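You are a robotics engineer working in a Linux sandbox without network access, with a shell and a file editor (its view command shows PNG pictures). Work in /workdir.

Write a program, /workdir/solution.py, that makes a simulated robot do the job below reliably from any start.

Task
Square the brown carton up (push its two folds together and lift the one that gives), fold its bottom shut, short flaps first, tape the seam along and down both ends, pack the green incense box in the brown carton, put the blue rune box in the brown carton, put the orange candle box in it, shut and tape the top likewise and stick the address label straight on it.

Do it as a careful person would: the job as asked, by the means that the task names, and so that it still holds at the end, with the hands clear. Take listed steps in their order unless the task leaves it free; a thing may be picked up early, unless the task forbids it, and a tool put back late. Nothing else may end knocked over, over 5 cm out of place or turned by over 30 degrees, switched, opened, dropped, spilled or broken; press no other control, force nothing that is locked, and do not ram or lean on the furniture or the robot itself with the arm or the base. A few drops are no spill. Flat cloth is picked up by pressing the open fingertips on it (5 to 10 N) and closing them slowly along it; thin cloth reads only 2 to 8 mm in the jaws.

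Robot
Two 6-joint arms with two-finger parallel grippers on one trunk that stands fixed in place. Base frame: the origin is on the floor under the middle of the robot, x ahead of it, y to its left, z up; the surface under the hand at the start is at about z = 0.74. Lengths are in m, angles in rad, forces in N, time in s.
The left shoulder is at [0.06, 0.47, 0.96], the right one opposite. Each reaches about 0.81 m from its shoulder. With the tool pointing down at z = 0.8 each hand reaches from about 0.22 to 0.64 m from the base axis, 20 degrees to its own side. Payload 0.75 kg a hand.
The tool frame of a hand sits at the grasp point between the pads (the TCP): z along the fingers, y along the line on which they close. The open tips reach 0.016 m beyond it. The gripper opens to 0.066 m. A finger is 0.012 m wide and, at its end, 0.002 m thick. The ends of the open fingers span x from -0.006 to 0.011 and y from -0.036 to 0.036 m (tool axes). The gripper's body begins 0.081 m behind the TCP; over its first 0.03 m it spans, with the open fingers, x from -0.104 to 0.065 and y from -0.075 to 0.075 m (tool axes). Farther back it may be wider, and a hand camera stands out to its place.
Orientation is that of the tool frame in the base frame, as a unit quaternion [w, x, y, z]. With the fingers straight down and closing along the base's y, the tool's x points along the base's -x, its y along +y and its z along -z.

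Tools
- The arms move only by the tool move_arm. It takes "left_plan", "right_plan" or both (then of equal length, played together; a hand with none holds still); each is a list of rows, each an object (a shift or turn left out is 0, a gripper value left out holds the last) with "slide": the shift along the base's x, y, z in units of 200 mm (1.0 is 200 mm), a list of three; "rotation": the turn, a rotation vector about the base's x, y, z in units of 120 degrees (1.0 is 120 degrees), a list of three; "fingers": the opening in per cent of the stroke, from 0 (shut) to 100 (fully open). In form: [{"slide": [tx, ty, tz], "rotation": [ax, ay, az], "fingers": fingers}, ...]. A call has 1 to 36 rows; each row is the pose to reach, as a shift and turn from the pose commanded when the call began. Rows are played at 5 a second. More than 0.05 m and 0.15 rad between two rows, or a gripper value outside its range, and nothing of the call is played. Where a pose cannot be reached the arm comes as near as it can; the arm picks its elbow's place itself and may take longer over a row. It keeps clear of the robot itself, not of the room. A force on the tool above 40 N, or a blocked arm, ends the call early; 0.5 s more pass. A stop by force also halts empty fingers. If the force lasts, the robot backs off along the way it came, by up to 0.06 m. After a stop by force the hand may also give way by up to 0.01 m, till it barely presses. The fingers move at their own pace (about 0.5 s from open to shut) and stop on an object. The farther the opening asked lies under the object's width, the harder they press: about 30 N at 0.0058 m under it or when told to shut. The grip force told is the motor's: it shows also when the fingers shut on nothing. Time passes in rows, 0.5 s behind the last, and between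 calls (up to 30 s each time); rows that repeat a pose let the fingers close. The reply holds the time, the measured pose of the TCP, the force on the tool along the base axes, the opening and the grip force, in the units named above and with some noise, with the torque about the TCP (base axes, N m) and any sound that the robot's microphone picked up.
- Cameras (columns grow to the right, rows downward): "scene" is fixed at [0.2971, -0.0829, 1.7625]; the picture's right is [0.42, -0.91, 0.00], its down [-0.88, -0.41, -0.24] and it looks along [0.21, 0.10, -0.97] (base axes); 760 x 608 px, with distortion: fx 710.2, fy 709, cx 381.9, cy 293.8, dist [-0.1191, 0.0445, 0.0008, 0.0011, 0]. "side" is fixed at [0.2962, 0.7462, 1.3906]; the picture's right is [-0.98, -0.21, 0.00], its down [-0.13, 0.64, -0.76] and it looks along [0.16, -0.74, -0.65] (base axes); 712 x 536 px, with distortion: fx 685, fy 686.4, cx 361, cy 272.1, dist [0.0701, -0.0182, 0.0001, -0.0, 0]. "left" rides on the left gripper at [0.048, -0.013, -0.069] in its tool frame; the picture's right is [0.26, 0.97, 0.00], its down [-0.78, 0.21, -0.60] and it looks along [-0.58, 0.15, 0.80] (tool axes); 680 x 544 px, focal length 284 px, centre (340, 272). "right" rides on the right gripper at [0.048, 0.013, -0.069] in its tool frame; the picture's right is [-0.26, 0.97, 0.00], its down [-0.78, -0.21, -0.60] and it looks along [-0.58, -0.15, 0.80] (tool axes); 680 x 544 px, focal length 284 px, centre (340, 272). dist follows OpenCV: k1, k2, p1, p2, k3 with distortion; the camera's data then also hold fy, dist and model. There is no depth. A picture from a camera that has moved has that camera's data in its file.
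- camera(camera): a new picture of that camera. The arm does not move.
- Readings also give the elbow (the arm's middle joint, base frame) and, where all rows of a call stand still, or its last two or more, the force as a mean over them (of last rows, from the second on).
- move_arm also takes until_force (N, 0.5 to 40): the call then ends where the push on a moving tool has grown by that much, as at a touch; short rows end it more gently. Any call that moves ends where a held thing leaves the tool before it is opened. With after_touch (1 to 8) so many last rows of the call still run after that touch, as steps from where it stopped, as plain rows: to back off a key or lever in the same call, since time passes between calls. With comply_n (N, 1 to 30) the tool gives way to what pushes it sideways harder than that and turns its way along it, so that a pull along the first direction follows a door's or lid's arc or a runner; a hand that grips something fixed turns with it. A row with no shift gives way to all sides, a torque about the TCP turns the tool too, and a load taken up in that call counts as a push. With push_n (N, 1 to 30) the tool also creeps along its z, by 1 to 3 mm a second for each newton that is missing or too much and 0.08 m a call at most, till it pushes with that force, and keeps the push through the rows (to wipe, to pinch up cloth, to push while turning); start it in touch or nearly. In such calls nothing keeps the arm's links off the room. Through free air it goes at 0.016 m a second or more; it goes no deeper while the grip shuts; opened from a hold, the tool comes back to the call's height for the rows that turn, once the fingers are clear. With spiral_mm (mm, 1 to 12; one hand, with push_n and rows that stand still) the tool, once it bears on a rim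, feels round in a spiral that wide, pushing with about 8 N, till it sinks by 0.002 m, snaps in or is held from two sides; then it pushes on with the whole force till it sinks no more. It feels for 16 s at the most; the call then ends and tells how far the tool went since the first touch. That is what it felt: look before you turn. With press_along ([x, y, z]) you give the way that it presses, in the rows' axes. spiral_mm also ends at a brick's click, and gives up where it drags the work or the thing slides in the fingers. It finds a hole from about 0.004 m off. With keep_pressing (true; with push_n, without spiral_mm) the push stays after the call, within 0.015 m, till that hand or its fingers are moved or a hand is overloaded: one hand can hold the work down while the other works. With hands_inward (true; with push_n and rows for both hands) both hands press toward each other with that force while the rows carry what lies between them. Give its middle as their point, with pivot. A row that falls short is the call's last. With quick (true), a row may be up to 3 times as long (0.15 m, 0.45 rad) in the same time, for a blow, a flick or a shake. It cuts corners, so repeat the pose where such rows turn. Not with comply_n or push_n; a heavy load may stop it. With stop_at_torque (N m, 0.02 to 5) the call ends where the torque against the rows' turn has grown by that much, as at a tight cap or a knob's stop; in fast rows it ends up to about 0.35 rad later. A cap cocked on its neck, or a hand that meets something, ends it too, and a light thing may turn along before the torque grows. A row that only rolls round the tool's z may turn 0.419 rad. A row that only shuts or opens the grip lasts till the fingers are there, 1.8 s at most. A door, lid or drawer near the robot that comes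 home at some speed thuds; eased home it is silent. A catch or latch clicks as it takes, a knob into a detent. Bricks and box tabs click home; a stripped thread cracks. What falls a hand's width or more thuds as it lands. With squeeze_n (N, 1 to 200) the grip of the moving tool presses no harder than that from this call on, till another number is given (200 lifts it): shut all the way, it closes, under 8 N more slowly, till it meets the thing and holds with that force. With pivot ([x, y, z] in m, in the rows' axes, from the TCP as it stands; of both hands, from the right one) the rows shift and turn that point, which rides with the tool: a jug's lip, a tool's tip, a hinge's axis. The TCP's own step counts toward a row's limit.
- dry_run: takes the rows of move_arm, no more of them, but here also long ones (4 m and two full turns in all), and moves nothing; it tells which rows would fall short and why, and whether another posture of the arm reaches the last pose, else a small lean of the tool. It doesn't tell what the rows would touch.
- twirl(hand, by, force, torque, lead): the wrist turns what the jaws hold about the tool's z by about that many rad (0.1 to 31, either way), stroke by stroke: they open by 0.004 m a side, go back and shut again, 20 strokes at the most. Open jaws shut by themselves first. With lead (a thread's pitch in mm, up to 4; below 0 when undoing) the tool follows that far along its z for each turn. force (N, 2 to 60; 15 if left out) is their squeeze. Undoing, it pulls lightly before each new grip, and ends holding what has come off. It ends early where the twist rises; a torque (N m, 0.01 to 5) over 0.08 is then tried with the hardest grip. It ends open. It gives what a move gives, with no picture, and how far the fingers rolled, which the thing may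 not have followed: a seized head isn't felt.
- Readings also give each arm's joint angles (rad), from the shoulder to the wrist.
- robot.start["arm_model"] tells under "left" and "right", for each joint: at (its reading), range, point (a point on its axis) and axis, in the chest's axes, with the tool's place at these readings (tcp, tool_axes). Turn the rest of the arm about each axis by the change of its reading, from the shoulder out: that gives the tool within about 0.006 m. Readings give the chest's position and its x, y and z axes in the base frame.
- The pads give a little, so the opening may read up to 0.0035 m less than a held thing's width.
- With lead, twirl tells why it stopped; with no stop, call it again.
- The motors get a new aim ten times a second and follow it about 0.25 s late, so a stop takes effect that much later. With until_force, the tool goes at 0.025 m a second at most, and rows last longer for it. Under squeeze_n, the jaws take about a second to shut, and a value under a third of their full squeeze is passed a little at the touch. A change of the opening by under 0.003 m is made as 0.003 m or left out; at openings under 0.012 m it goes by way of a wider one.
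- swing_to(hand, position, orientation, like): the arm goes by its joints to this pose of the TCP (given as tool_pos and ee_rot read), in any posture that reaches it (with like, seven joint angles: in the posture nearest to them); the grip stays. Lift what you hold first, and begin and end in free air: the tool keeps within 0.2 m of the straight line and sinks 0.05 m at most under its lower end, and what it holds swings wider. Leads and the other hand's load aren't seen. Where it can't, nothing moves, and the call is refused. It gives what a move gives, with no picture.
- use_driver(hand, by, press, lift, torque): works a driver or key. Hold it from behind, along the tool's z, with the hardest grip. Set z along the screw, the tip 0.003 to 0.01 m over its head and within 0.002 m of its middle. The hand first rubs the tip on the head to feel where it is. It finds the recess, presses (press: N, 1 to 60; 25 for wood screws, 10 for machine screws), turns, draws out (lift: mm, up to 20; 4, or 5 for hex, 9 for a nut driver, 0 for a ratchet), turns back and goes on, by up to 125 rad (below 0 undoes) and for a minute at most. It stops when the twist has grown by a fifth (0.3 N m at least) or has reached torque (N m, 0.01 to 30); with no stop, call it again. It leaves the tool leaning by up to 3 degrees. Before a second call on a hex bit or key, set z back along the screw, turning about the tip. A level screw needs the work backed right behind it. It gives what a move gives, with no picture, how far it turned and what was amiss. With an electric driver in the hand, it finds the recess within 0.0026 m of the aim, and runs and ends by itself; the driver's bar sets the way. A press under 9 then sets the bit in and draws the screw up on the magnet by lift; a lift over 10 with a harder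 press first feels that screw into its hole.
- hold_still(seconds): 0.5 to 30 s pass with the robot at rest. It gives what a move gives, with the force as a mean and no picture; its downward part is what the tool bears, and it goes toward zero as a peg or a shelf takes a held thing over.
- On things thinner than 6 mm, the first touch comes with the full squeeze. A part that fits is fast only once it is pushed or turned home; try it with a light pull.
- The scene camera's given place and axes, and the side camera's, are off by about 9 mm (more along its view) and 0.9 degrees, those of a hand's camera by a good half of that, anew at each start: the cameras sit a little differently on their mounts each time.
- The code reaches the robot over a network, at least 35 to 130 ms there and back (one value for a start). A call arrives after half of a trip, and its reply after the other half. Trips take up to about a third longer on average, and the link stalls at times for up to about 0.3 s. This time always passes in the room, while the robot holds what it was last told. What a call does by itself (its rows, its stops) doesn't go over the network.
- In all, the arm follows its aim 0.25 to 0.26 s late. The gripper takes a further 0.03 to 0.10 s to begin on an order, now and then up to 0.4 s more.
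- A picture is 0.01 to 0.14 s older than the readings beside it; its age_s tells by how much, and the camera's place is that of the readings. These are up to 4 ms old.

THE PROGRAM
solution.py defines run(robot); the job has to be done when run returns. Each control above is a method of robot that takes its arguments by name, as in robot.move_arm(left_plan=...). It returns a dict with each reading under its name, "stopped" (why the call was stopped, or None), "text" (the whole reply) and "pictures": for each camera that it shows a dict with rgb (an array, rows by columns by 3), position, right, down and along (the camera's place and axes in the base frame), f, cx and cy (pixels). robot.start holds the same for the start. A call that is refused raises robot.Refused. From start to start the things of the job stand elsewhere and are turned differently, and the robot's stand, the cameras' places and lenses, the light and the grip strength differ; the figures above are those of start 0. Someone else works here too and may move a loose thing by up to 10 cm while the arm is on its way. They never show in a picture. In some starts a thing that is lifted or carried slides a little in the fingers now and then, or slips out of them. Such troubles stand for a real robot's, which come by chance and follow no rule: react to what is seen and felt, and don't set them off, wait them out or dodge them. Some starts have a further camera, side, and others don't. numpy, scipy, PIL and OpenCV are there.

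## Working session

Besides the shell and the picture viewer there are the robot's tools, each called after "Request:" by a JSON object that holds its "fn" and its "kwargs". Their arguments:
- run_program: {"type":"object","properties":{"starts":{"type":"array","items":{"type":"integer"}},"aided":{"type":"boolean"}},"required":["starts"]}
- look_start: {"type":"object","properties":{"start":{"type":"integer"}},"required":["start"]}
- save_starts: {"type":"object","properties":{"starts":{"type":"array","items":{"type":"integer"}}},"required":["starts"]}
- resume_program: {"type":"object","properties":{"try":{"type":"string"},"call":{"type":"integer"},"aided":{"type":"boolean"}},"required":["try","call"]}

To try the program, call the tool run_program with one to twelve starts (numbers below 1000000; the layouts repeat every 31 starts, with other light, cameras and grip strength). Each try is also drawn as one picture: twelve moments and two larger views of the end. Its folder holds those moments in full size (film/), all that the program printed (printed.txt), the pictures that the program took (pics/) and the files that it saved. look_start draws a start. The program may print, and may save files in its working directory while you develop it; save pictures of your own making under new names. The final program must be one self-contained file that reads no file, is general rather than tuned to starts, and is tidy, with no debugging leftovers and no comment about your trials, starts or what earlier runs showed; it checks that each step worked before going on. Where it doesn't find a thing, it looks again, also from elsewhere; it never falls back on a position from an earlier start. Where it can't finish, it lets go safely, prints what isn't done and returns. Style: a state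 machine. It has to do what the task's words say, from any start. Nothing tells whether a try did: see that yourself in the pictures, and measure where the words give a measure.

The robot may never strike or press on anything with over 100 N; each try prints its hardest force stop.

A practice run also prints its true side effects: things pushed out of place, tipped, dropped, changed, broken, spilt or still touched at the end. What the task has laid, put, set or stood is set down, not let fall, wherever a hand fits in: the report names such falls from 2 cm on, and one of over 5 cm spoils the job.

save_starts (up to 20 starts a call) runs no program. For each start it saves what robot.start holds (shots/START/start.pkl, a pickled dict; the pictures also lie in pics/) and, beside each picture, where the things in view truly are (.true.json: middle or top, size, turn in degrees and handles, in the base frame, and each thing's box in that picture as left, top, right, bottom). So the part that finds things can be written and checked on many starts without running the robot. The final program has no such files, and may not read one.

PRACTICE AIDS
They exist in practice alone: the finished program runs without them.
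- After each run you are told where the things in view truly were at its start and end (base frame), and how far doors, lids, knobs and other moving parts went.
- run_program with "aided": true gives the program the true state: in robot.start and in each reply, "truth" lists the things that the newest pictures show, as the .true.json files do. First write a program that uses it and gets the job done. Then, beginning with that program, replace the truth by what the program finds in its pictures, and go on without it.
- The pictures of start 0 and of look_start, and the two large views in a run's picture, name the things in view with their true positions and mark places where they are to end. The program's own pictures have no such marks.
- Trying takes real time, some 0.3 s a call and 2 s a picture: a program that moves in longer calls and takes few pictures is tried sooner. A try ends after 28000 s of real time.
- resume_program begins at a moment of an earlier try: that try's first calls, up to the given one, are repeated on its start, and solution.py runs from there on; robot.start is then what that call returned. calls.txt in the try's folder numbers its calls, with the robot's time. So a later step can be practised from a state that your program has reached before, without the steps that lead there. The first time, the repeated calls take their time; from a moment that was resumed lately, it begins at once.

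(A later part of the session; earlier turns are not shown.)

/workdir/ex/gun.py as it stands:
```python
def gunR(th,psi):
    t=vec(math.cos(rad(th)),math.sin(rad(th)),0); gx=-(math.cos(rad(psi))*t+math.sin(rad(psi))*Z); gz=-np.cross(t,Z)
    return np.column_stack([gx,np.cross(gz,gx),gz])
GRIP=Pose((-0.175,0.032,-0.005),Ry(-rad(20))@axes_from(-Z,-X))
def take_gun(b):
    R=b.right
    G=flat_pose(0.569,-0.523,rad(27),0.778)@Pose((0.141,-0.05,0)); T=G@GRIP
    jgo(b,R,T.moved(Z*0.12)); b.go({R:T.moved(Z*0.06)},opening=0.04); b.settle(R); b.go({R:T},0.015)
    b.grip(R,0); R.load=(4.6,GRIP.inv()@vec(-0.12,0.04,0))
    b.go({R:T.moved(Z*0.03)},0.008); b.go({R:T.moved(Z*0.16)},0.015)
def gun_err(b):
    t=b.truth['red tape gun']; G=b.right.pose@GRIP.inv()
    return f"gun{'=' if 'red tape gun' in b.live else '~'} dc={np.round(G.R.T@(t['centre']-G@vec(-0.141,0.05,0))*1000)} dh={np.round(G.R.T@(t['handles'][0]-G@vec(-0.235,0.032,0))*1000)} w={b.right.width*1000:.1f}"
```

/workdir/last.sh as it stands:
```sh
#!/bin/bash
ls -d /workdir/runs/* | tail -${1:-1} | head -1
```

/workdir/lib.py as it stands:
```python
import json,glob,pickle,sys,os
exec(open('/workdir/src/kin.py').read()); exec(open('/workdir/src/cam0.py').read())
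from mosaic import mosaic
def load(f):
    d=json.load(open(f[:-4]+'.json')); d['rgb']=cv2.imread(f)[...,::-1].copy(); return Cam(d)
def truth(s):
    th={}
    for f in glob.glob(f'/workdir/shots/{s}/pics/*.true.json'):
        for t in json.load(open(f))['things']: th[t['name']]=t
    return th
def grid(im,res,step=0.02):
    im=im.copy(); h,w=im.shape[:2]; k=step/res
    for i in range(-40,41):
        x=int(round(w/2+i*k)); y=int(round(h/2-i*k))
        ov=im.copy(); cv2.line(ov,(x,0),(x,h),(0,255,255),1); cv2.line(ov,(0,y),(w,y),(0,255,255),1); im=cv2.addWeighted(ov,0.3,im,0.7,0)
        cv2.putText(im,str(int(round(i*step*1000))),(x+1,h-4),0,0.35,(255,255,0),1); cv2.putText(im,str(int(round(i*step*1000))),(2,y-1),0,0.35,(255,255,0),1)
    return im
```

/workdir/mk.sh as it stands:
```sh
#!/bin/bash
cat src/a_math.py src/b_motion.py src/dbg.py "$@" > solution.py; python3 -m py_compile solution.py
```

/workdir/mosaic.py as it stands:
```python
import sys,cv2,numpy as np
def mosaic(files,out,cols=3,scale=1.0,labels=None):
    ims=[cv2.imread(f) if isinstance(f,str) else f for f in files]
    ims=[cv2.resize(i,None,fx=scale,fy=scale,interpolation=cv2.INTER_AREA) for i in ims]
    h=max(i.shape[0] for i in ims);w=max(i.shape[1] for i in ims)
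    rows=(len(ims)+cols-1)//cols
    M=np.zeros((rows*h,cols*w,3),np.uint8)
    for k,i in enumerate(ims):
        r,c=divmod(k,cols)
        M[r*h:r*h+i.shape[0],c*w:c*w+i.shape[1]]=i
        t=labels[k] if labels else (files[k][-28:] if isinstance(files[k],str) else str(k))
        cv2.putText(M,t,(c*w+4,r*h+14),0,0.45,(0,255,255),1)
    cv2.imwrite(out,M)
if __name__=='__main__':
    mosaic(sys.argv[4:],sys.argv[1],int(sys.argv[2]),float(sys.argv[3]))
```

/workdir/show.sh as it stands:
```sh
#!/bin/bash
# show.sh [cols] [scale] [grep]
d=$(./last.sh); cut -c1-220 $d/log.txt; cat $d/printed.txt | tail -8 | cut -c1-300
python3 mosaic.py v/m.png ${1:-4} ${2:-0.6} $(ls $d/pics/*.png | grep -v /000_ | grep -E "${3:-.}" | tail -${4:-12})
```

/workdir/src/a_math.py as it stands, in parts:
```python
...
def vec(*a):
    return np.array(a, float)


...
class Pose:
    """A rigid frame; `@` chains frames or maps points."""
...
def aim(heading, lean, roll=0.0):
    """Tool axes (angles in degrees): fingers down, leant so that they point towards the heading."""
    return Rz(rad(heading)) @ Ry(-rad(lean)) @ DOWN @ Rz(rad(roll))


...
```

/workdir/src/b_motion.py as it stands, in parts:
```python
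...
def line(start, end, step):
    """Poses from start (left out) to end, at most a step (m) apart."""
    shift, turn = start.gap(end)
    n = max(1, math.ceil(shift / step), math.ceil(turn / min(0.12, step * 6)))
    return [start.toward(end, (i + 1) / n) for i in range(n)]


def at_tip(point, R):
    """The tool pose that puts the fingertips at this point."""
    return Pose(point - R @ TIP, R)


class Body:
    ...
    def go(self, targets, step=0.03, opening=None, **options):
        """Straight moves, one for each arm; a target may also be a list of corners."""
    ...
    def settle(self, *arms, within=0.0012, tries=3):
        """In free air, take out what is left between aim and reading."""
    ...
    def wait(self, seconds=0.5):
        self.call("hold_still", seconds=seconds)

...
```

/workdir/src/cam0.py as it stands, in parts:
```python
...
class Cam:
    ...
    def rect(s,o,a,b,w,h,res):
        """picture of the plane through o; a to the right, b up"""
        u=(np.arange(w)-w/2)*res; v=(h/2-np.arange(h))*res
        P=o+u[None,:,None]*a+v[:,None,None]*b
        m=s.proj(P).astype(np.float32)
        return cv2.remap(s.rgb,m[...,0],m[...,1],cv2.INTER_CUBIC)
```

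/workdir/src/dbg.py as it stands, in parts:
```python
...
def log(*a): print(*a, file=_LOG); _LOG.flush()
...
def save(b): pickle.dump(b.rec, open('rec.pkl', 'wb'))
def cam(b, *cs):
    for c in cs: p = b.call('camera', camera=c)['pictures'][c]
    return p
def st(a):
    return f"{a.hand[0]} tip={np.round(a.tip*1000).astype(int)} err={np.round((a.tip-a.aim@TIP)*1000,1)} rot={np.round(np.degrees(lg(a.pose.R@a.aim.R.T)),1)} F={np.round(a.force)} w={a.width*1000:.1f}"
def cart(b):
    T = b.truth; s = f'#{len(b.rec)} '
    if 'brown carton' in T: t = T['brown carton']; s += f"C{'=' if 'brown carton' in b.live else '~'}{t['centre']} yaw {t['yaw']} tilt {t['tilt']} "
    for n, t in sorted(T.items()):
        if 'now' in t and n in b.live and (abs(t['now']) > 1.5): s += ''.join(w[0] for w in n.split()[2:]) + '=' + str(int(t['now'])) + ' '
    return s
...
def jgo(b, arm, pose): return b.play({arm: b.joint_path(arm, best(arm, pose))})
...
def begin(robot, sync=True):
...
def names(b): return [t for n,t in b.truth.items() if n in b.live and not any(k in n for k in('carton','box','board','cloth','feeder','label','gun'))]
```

View /workdir/v/m.png

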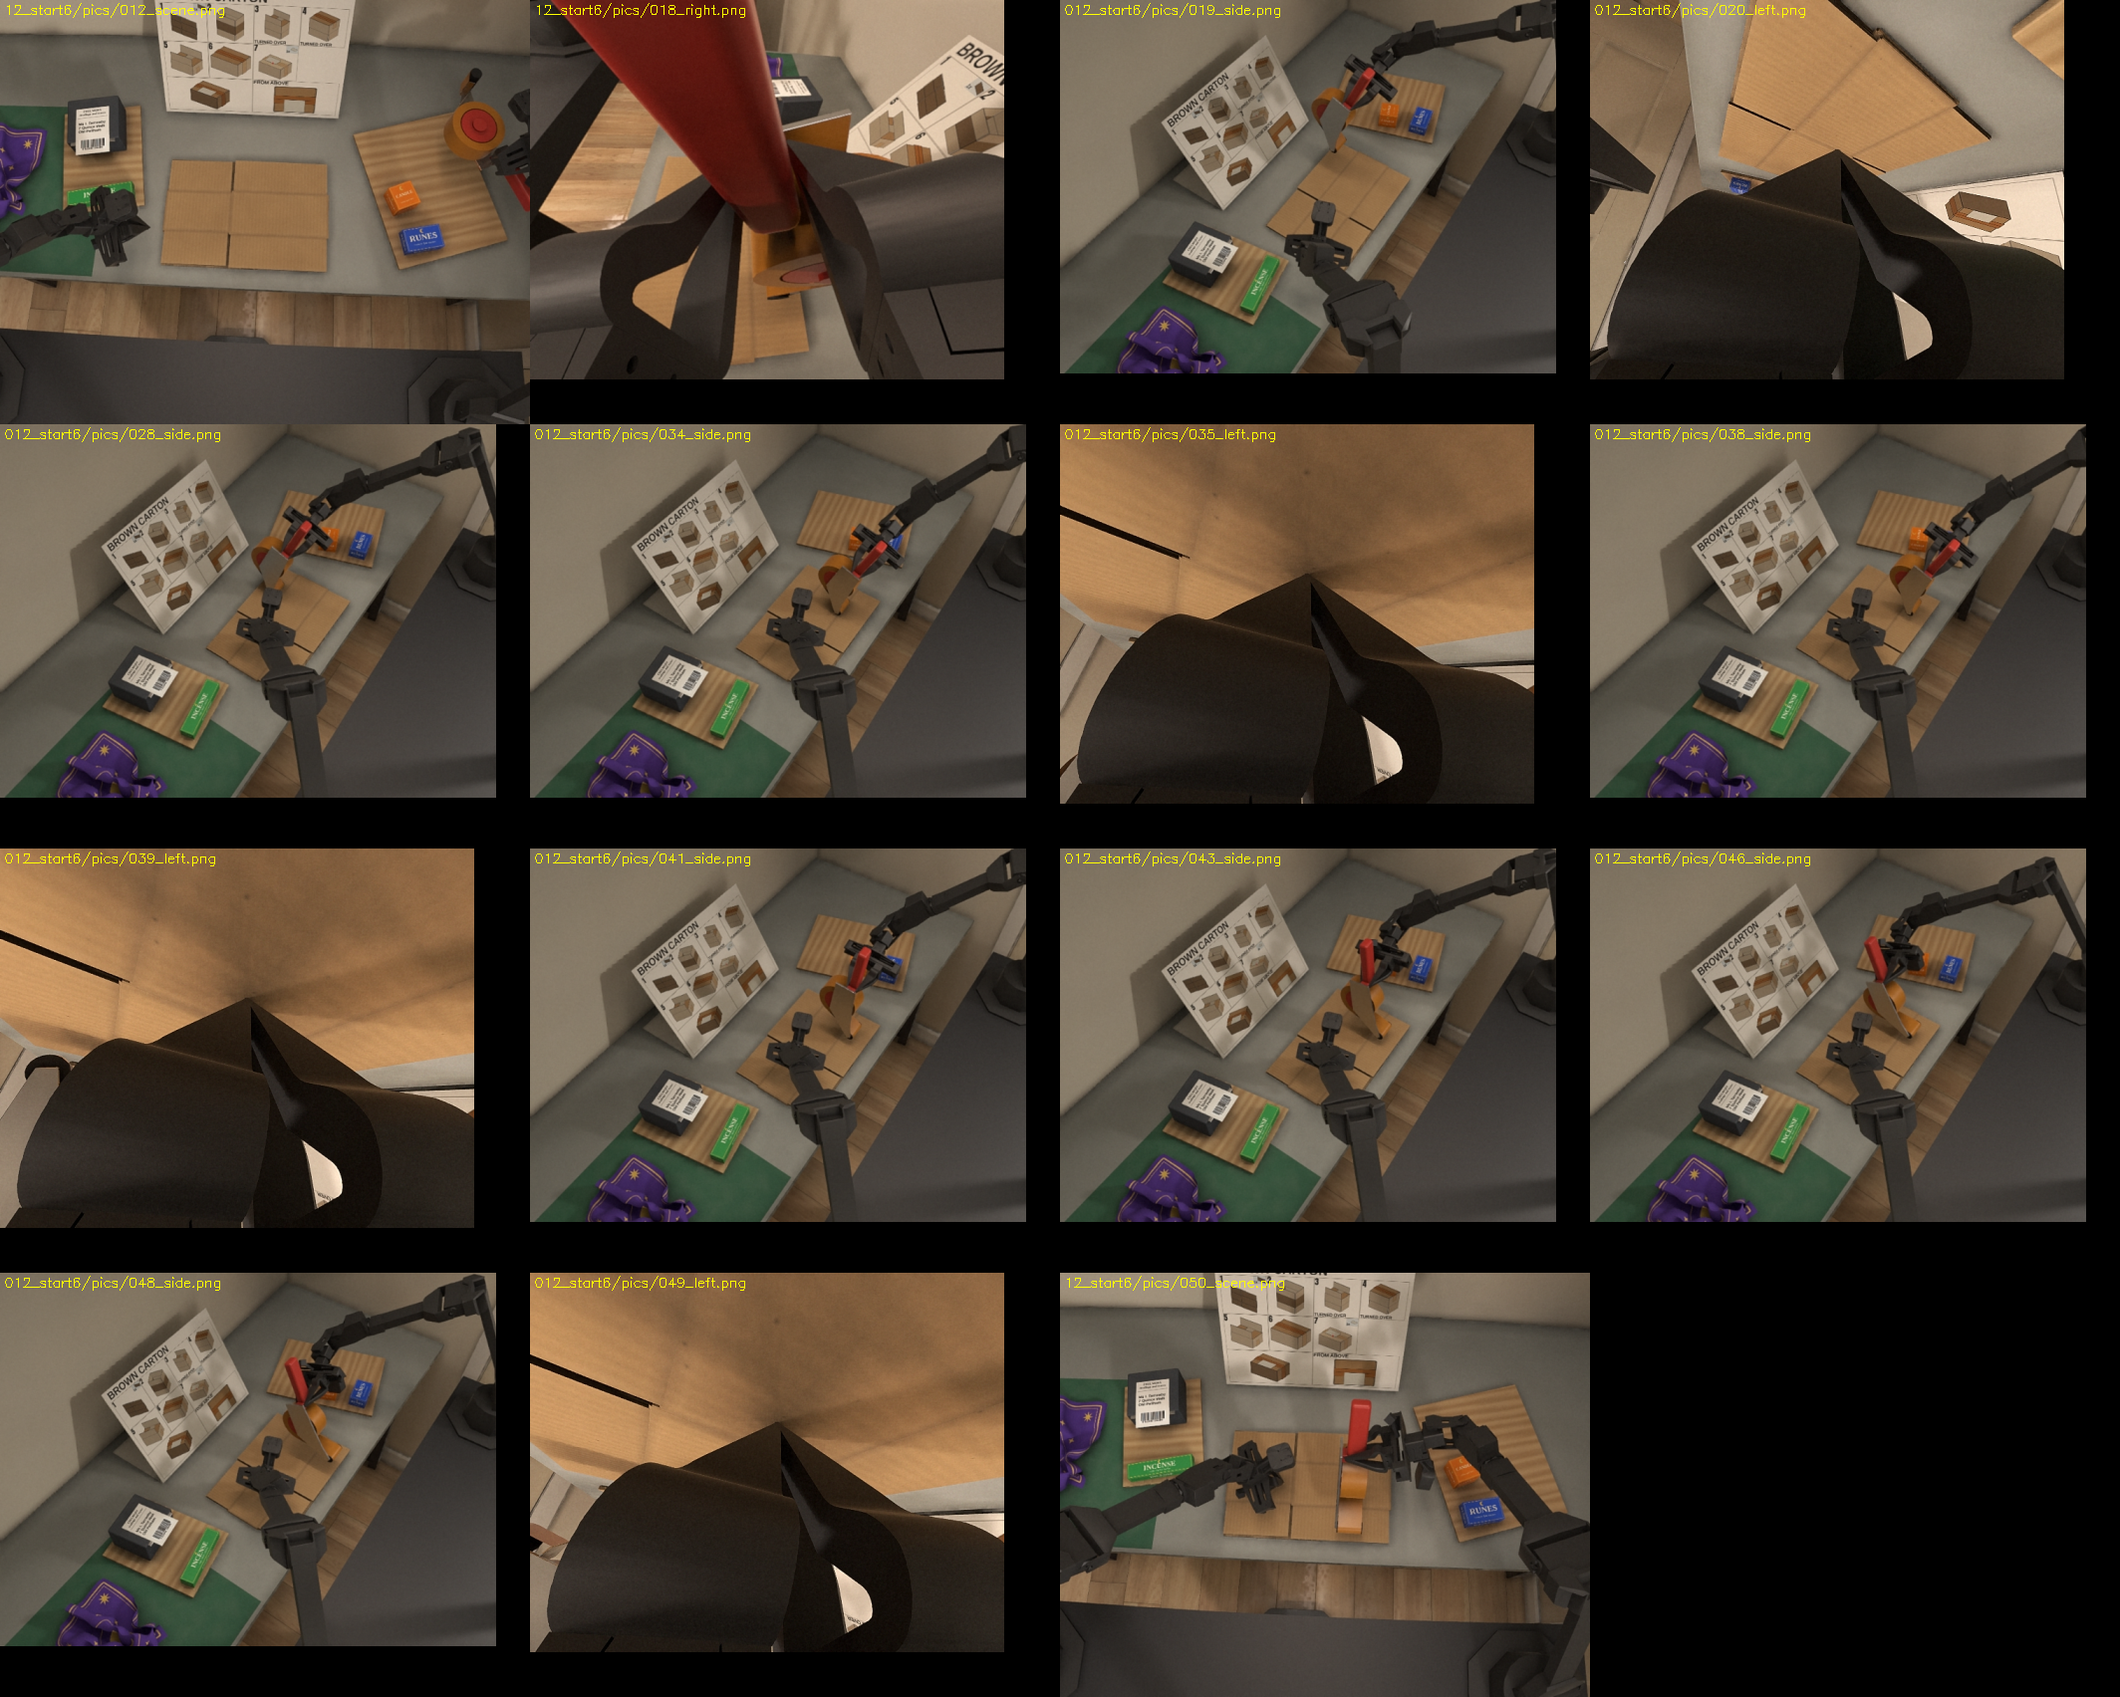

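```bash
cd /workdir && python3 - <<'EOF'
import pickle,glob,re
for f in sorted(glob.glob('runs/*/rec.pkl')):
    rec=pickle.load(open(f,'rb')); seen=set()
    for i,r in enumerate(rec):
        for l in r[2].get('text','').split('\n'):
            if not re.match(r'(time|left_|right_|chest)',l):
                k=re.sub(r'[-\d.]+','#',l)[:100]
                if k not in seen: seen.add(k); print(f[5:8],i,l[:200])
    print(f, set(k for r in rec for k in r[2] if not re.match(r'(time|left_|right_|chest)',k)))
EOF
python3 - <<'EOF'
import cv2,numpy as np
d='/workdir/runs/012_start6/pics/'
a=[cv2.resize(cv2.imread(d+n)[y:y+200,x:x+200],None,fx=3.5,fy=3.5,interpolation=cv2.INTER_CUBIC) for n,x,y in(('034_side.png',330,140),('048_side.png',330,120),('050_scene.png',320,210))]
cv2.imwrite('/workdir/v/z.png',np.hstack(a))
EOF
```

```text
004 0 right joints allow a turn about the tool's z of: [1.92, -4.014]
004 3 taken
004 25 left joints allow a turn about the tool's z of: [3.84, -2.094]
runs/004_start16/rec.pkl {'text', 'taken', 'truth', "right joints allow a turn about the tool's z of", "left joints allow a turn about the tool's z of", 'stopped'}
005 0 left joints allow a turn about the tool's z of: [2.094, -4.014]
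005 0 right joints allow a turn about the tool's z of: [4.014, -1.92]
005 10 taken
005 25 stops so far: 1, the hardest at 40 N
005 25 stopped in row 3 (left hand): the force on the tool passed its limit at 40 N (the readings are from after the stop); the commanded pose is now the measured one
runs/005_start6/rec.pkl {'text', 'taken', 'truth', 'stops so far', "right joints allow a turn about the tool's z of", "left joints allow a turn about the tool's z of", 'stopped in row 3 (left hand)', 'stopped'}
006 0 left joints allow a turn about the tool's z of: [2.793, -3.142]
006 0 right joints allow a turn about the tool's z of: [3.142, -2.793]
runs/006_start13/rec.pkl {"left joints allow a turn about the tool's z of", 'text', "right joints allow a turn about the tool's z of", 'stopped'}
006 0 left joints allow a turn about the tool's z of: [2.793, -3.142]
006 0 right joints allow a turn about the tool's z of: [3.142, -2.793]
runs/006_start6/rec.pkl {"left joints allow a turn about the tool's z of", 'text', "right joints allow a turn about the tool's z of", 'stopped'}
007 2 left joints allow a turn about the tool's z of: [2.094, -3.84]
007 2 right joints allow a turn about the tool's z of: [2.269, -3.665]
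007 35 taken
007 54 left hand out of reach, approached as far as the arm can: row 4 (row 4: the arm can't take that pose from this posture; short by 0.023 m and 0.07 rad)
runs/007_start37/rec.pkl {'text', 'taken', 'truth', "right joints allow a turn about the tool's z of", 'left hand out of reach, approached as far as the arm can', "left joints allow a turn about the tool's z of", 'stopped'}
007 2 left joints allow a turn about the tool's z of: [2.094, -3.84]
007 2 right joints allow a turn about the tool's z of: [2.269, -3.665]
007 35 taken
007 54 left hand out of reach, approached as far as the arm can: row 4 (row 4: the arm can't take that pose from this posture; short by 0.028 m and 0.087 rad)
runs/007_start6/rec.pkl {'text', 'taken', 'truth', "right joints allow a turn about the tool's z of", 'left hand out of reach, approached as far as the arm can', "left joints allow a turn about the tool's z of", 'stopped'}
008 3 taken
008 4 left joints allow a turn about the tool's z of: [3.491, -2.443]
008 21 right joints allow a turn about the tool's z of: [2.443, -3.491]
runs/008_start0/rec.pkl {'text', 'taken', 'truth', "right joints allow a turn about the tool's z of", "left joints allow a turn about the tool's z of", 'stopped'}
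008 3 taken
008 4 left joints allow a turn about the tool's z of: [3.665, -2.443]
008 21 right joints allow a turn about the tool's z of: [2.269, -3.665]
runs/008_start16/rec.pkl {'text', 'taken', 'truth', "right joints allow a turn about the tool's z of", "left joints allow a turn about the tool's z of", 'stopped'}
008 3 taken
008 4 left joints allow a turn about the tool's z of: [3.665, -2.269]
008 21 right joints allow a turn about the tool's z of: [2.443, -3.491]
runs/008_start20/rec.pkl {'text', 'taken', 'truth', "right joints allow a turn about the tool's z of", "left joints allow a turn about the tool's z of", 'stopped'}
009 2 left joints allow a turn about the tool's z of: [2.094, -3.84]
009 2 right joints allow a turn about the tool's z of: [4.014, -2.094]
009 12 taken
runs/009_start6/rec.pkl {'text', 'taken', 'truth', "right joints allow a turn about the tool's z of", "left joints allow a turn about the tool's z of", 'stopped'}
010 2 left joints allow a turn about the tool's z of: [2.793, -3.316]
010 3 right joints allow a turn about the tool's z of: [3.491, -2.443]
010 9 taken
runs/010_start6/rec.pkl {'text', 'taken', 'truth', "right joints allow a turn about the tool's z of", "left joints allow a turn about the tool's z of", 'stopped'}
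011 2 left joints allow a turn about the tool's z of: [2.793, -3.316]
011 3 right joints allow a turn about the tool's z of: [3.491, -2.443]
011 9 taken
runs/011_start6/rec.pkl {'text', 'taken', 'truth', "right joints allow a turn about the tool's z of", "left joints allow a turn about the tool's z of", 'stopped'}
012 2 left joints allow a turn about the tool's z of: [1.396, -4.712]
012 3 right joints allow a turn about the tool's z of: [3.84, -2.269]
012 9 taken
runs/012_start6/rec.pkl {'text', 'taken', 'truth', "right joints allow a turn about the tool's z of", "left joints allow a turn about the tool's z of", 'stopped'}
```

View /workdir/v/z.png

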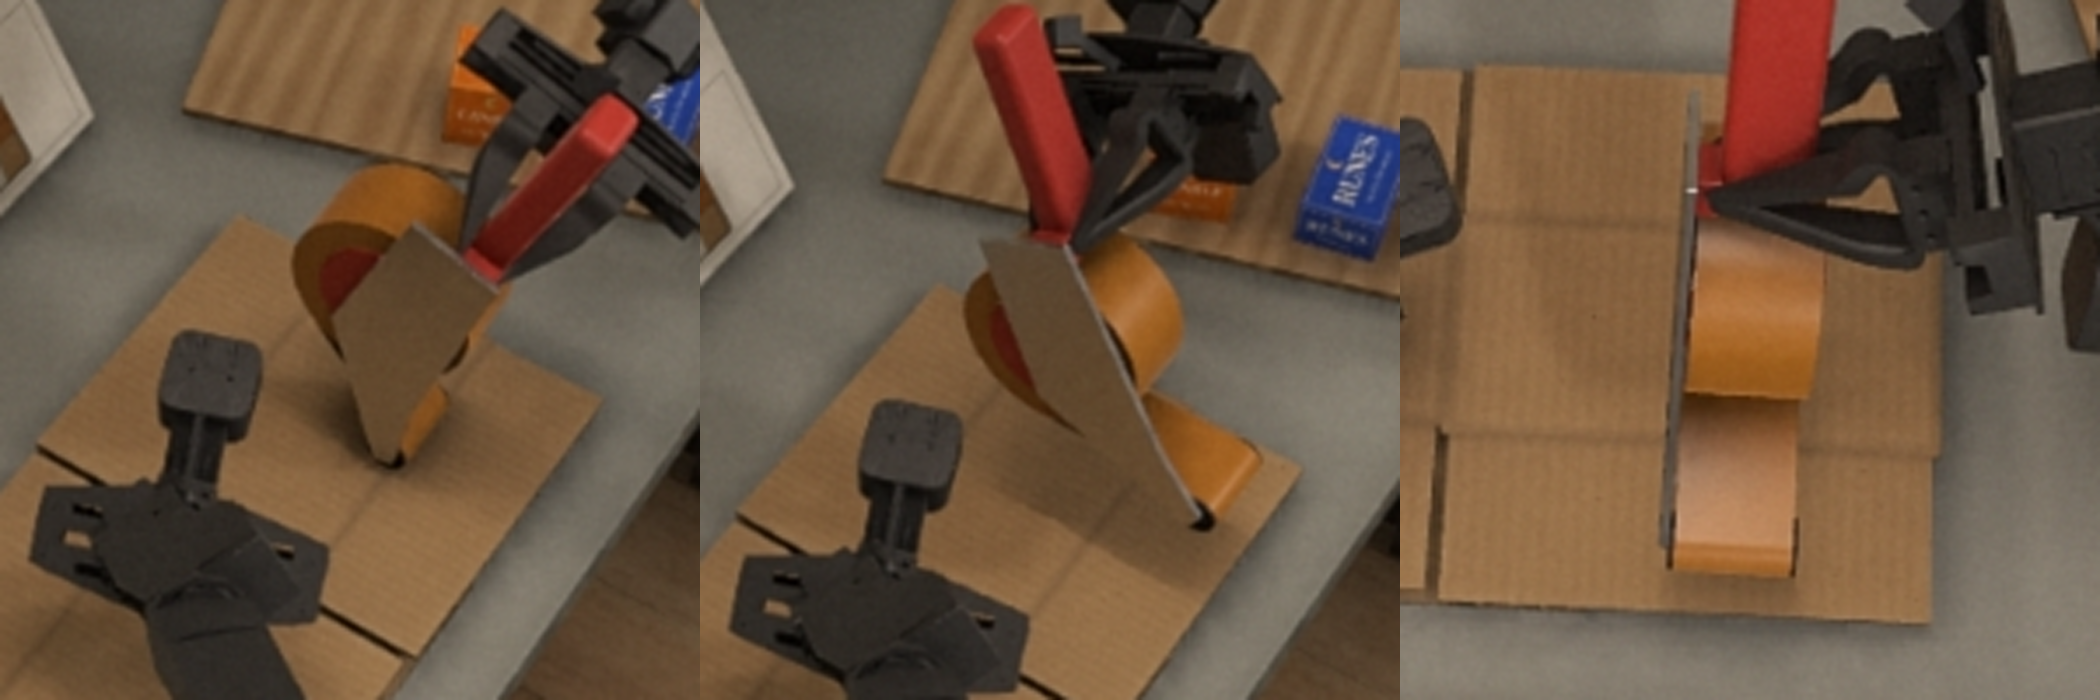

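```bash
cd /workdir && cat > ex/e9.py <<'EOF'
def run(robot):
    b=begin(robot); L,R=b.left,b.right
    b.go({L:at_tip(vec(0.4,0.15,0.85),aim(-70,40))},opening=0.0)
    take_gun(b); cam(b,'scene'); log(gun_err(b))
    def G(x,z,psi): return Pose((x,y,z),gunR(180,psi))@GRIP
    y=-0.16
    jgo(b,R,G(0.54,0.85,70)); b.settle(R); cam(b,'side')
    b.go({L:at_tip(vec(0.465,0.06,0.79),aim(-70,30))}); b.go({L:at_tip(vec(0.465,0.06,0.742),aim(-70,30))},0.01)
    for y,psi,zz in((-0.18,90,0.750),(-0.12,65,0.750),(-0.06,40,0.750)):
        b.go({R:G(0.55,0.80,psi)},0.02); b.go({R:G(0.55,zz,psi)},0.008); b.wait(1); log(psi,st(R),gun_err(b))
        for x in(0.52,0.45):
            b.go({R:G(x,zz,psi)},0.008); log(x,st(R),gun_err(b),cart(b)[:60])
        b.go({R:G(0.43,0.79,psi)},0.008); log('up',st(R),gun_err(b)); cam(b,'side')
    log(names(b))
    save(b)
EOF
./mk.sh ex/gun.py ex/e9.py
```

```text
(no output)
```

Request:
{"fn": "run_program", "kwargs": {"starts": [6], "aided": true}}

```text
start 6: the program ran to its end; ended at 59 s after 39 calls; force stops 0; side effects: order carton left is still touched; order gun is still touched; picture: runs/013_start6/film.png
truly, at the start (base frame, m): brown carton middle [0.465, 0.035, 0.742], turned -90.0 degrees; green incense box middle [0.488, 0.293, 0.762], turned -78.0 degrees; brown carton inside top [0.42, 0.035, 0.818], turned -90.0 degrees; blue rune box middle [0.417, -0.432, 0.765], turned -78.0 degrees; orange candle box middle [0.508, -0.388, 0.774], turned -67.0 degrees; address label middle [0.622, 0.315, 0.824], turned -81.0 degrees; brown carton back bottom flap middle [0.376, -0.115, 0.751], turned to 0.0 degrees (shut 90.0, open 0.0); brown carton left bottom flap middle [0.38, 0.07, 0.748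], turned to 0.0 degrees (shut 90.0, open 0.0); brown carton front bottom flap middle [0.376, 0.035, 0.742], turned to 0.0 degrees (shut 90.0, open 0.0); brown carton back wall middle [0.465, -0.115, 0.751], turned to 178.0 degrees (shut 90.0, open 0.0); brown carton left wall middle [0.465, 0.07, 0.748], turned to 2.0 degrees (shut 90.0, open 0.0); brown carton left top flap middle [0.55, 0.07, 0.748], turned to 0.0 degrees (shut 90.0, open 0.0); brown carton back top flap middle [0.554, -0.115, 0.751], turned to 0.0 degrees (shut 90.0, open 0.0); brown carton front top flap middle [0.554, 0.035, 0.742], turned to 0.0 degrees (shut 90.0, open 0.0); order board middle [0.587, 0.309, 0.744], turned -81.0 degrees
truly, at the end (base frame, m): brown carton middle [0.469, 0.031, 0.742], turned -91.0 degrees; green incense box middle [0.488, 0.293, 0.762], turned -78.0 degrees; brown carton inside top [0.424, 0.031, 0.818], turned -91.0 degrees; blue rune box middle [0.417, -0.432, 0.765], turned -78.0 degrees; orange candle box middle [0.508, -0.388, 0.774], turned -67.0 degrees; address label middle [0.622, 0.315, 0.824], turned -81.0 degrees; brown carton left wall middle [0.469, 0.066, 0.748], turned to 2.0 degrees (shut 90.0, open 0.0); red tape gun middle [0.35, -0.055, 0.915], turned 11.0 degrees; brown carton left bottom flap middle [0.384, 0.067, 0.748], turned to 0.0 degrees (shut 90.0, open 0.0); brown carton left top flap middle [0.554, 0.065, 0.748], turned to 0.0 degrees (shut 90.0, open 0.0); brown carton front bottom flap middle [0.38, 0.032, 0.742], turned to 0.0 degrees (shut 90.0, open 0.0); brown carton front top flap middle [0.558, 0.03, 0.742], turned to 0.1 degrees (shut 90.0, open 0.0); brown carton back wall middle [0.467, -0.119, 0.751], turned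 to 178.0 degrees (shut 90.0, open 0.0); brown carton back bottom flap middle [0.379, -0.118, 0.751], turned to 0.0 degrees (shut 90.0, open 0.0); brown carton back top flap middle [0.556, -0.12, 0.751], turned to 0.5 degrees (shut 90.0, open 0.0); order board middle [0.587, 0.309, 0.744], turned -81.0 degrees
truly, parts that move: brown carton back bottom flap turns from 90 (shut) to 0 (open) degrees: 0 at the start, 0 to 0 on the way, 0 at the end; brown carton left bottom flap turns from 90 (shut) to 0 (open) degrees: 0 at the start, 0 to 0 on the way, 0 at the end; brown carton front bottom flap turns from 90 (shut) to 0 (open) degrees: 0 at the start, 0 to 0 on the way, 0 at the end; brown carton back wall turns from 90 (shut) to 0 (open) degrees: 178 at the start, 178 to 178 on the way, 178 at the end; brown carton left wall turns from 90 (shut) to 0 (open) degrees: 2 at the start, 2 to 2 on the way, 2 at the end; brown carton left top flap turns from 90 (shut) to 0 (open) degrees: 0 at the start, 0 to 0 on the way, 0 at the end; brown carton back top flap turns from 90 (shut) to 0 (open) degrees: 0 at the start, 0 to 0.5 on the way, 0.5 at the end; brown carton front top flap turns from 90 (shut) to 0 (open) degrees: 0 at the start, 0 to 0.1 on the way, 0.1 at the end
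```

```bash
cd /workdir && ./show.sh 3 0.9 side 3
```

```text
gun= dc=[ 2.  0. -2.] dh=[3. 1. 8.] w=21.8
90 r tip=[ 585 -160  938] err=[ 3.4 -1.2 16.4] rot=[ 1.8 -0.6 -0.6] F=[-0.  1.  6.] w=21.8 gun= dc=[ 1.  1. -5.] dh=[3. 3. 7.] w=21.8
0.52 r tip=[ 558 -160  939] err=[ 5.8 -0.9 16.8] rot=[ 1.5 -1.2 -0.8] F=[10.  1. -1.] w=21.8 gun= dc=[ 1.  1. -5.] dh=[2. 3. 6.] w=21.8 #22 C~[0.465, 0.035, 0.742] yaw -90.0 tilt 0 bw=178 lw=2 
0.45 r tip=[ 486 -158  939] err=[ 3.8  0.6 17.4] rot=[ 1.7 -1.4 -0.7] F=[8. 1. 3.] w=21.8 gun= dc=[ 1.  1. -5.] dh=[3. 2. 7.] w=21.8 #23 C~[0.465, 0.035, 0.742] yaw -90.0 tilt 0 bw=178 lw=2 
up r tip=[ 461 -160  961] err=[-0.8 -1.  -1.1] rot=[-0.2  0.1  0. ] F=[ 9.  2. -8.] w=21.8 gun= dc=[ 1.  1. -4.] dh=[2. 3. 7.] w=21.8
65 r tip=[505 -97 935] err=[-1.8  2.1 15.6] rot=[ 1.2 -2.   0.9] F=[-6. -3.  7.] w=21.8 gun= dc=[ 2.  0. -4.] dh=[3. 3. 8.] w=21.8
0.52 r tip=[ 479 -100  935] err=[ 2.9 -0.6 15.6] rot=[ 1.  -2.8  0.6] F=[ 9.  3. -0.] w=21.8 gun= dc=[ 2.  0. -4.] dh=[4. 2. 7.] w=21.8 #29 C=[0.468, 0.031, 0.742] yaw -90.0 tilt 0 bw=178 lw=2 
0.45 r tip=[407 -99 934] err=[ 1.1  0.1 15.1] rot=[ 1.  -3.4  1. ] F=[5. 2. 1.] w=21.8 gun= dc=[ 2.  1. -4.] dh=[4. 2. 8.] w=21.8 #30 C=[0.469, 0.031, 0.742] yaw -91.0 tilt 0 bw=178 lw=2 
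up r tip=[ 382 -101  956] err=[-4.3 -1.5 -3.5] rot=[-0.7 -0.4  1.1] F=[ 7.  2. -9.] w=21.8 gun= dc=[ 2.  0. -4.] dh=[4. 2. 8.] w=21.8
40 r tip=[436 -36 896] err=[-3.2  3.  10.9] rot=[ 0.2 -3.5  2.3] F=[-4. -3.  4.] w=21.8 gun= dc=[ 3. -0. -4.] dh=[4. 1. 8.] w=21.8
0.52 r tip=[406 -38 896] err=[-2.8  1.  11.1] rot=[ 0.5 -3.5  2. ] F=[ 7.  4. -4.] w=21.8 gun= dc=[ 4.  0. -4.] dh=[5. 2. 7.] w=21.8 #36 C=[0.469, 0.031, 0.742] yaw -91.0 tilt 0 bw=178 lw=2 
0.45 r tip=[335 -36 896] err=[-4.   2.7 10.7] rot=[ 0.8 -3.7  2.8] F=[ 5.  4. -5.] w=21.8 gun= dc=[ 2. -0. -3.] dh=[4. 1. 8.] w=21.8 #37 C=[0.469, 0.031, 0.742] yaw -91.0 tilt 0 bw=178 lw=2 
up r tip=[312 -39 923] err=[-6.7  0.6 -2.5] rot=[-0.7 -1.6  2.5] F=[  6.   5. -11.] w=21.8 gun= dc=[ 4. -0. -3.] dh=[4. 1. 8.] w=21.8
[]
```

View /workdir/v/m.png

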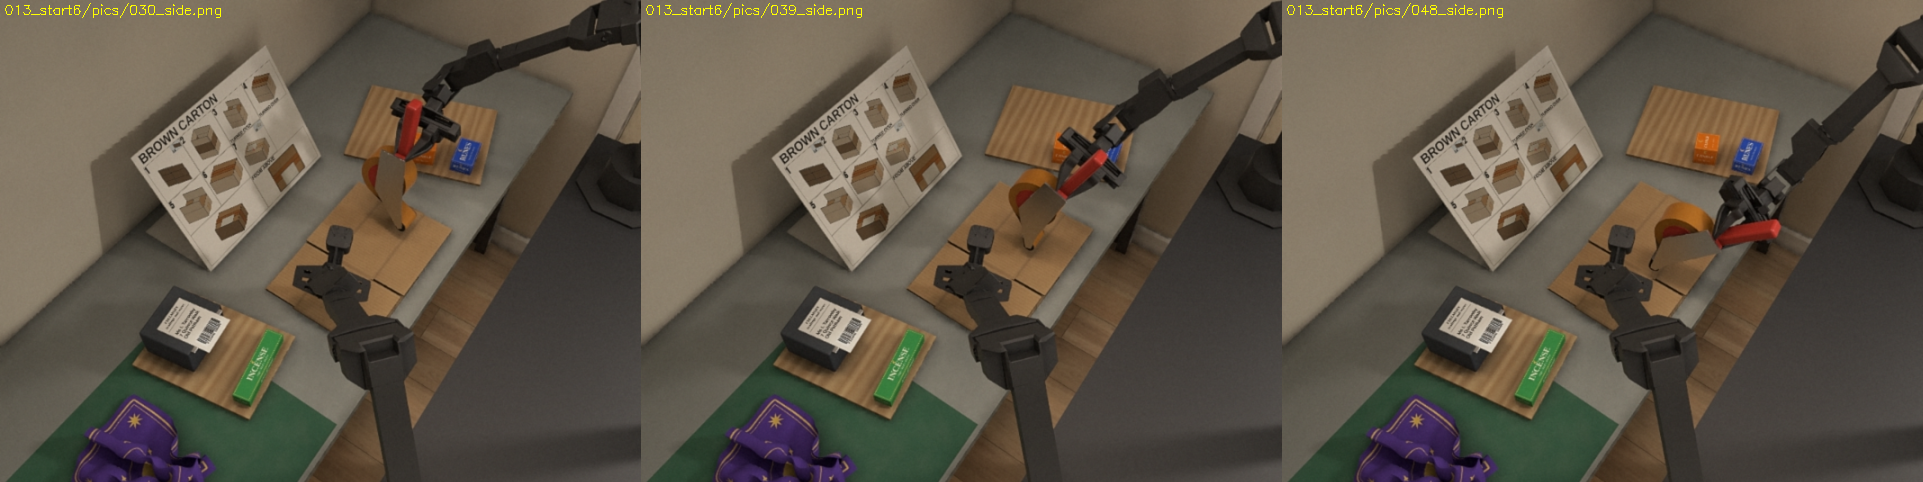

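```bash
cd /workdir && cat > an5.py <<'EOF'
from lib import *
ims=[]
for s in range(31):
    T=truth(s); c=T['brown carton']
    cam=load(f'shots/{s}/pics/000_scene.png')
    im=cam.rect(np.array([0.47,0,0.745]),np.array([0,-1.,0]),np.array([1.,0,0]),420,230,0.0033)[...,::-1].copy()
    for x in(0.2,0.4,0.6): 
        v=int(115-(x-0.47)/0.0033); cv2.line(im,(0,v),(419,v),(0,255,255),1)
    cv2.line(im,(210,0),(210,229),(0,255,255),1)
    cv2.putText(im,f"{s} {c['centre'][0]:.2f} {c['centre'][1]:.2f} {c['yaw']:.0f}",(3,222),0,0.5,(255,255,255),1)
    ims.append(im)
ims+= [ims[0]*0]*4
cv2.imwrite('v/z.png',np.vstack([np.hstack(ims[i:i+5]) for i in range(0,35,5)]))
EOF
python3 an5.py
```

```text
Traceback (most recent call last):
  File "/workdir/an5.py", line 4, in <module>
    T=truth(s); c=T['brown carton']
                  ~^^^^^^^^^^^^^^^^
KeyError: 'brown carton'
```

View /workdir/v/z.png

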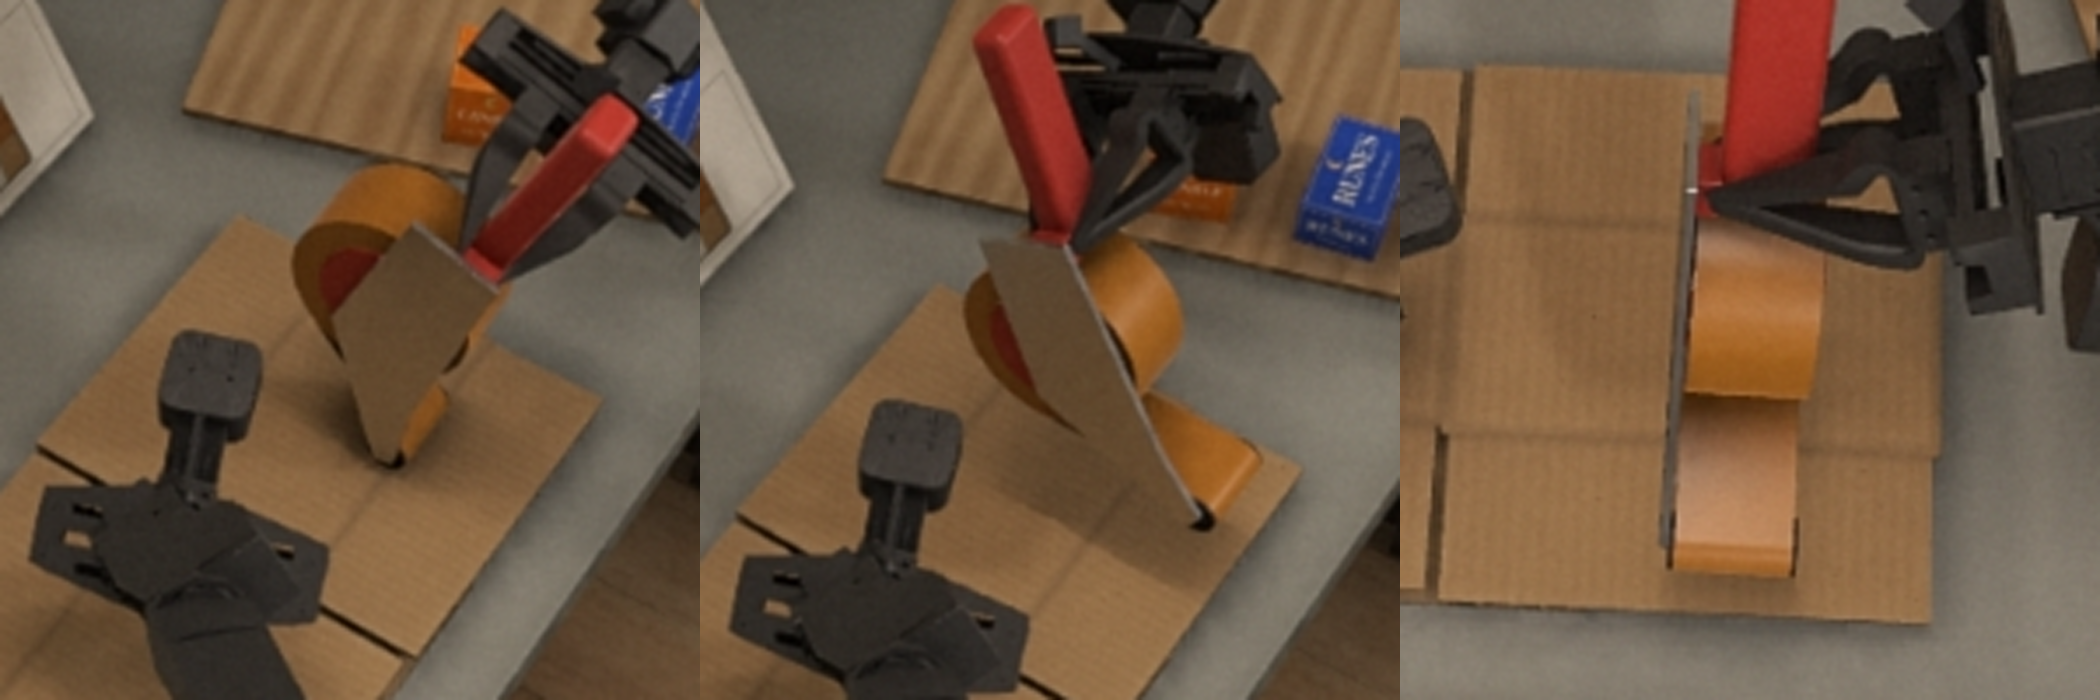

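```bash
cd /workdir && sed -i "s/c=T\['brown carton'\]/c=T.get('brown carton',{'centre':[0,0],'yaw':0})/" an5.py && python3 an5.py
```

```text
(no output)
```

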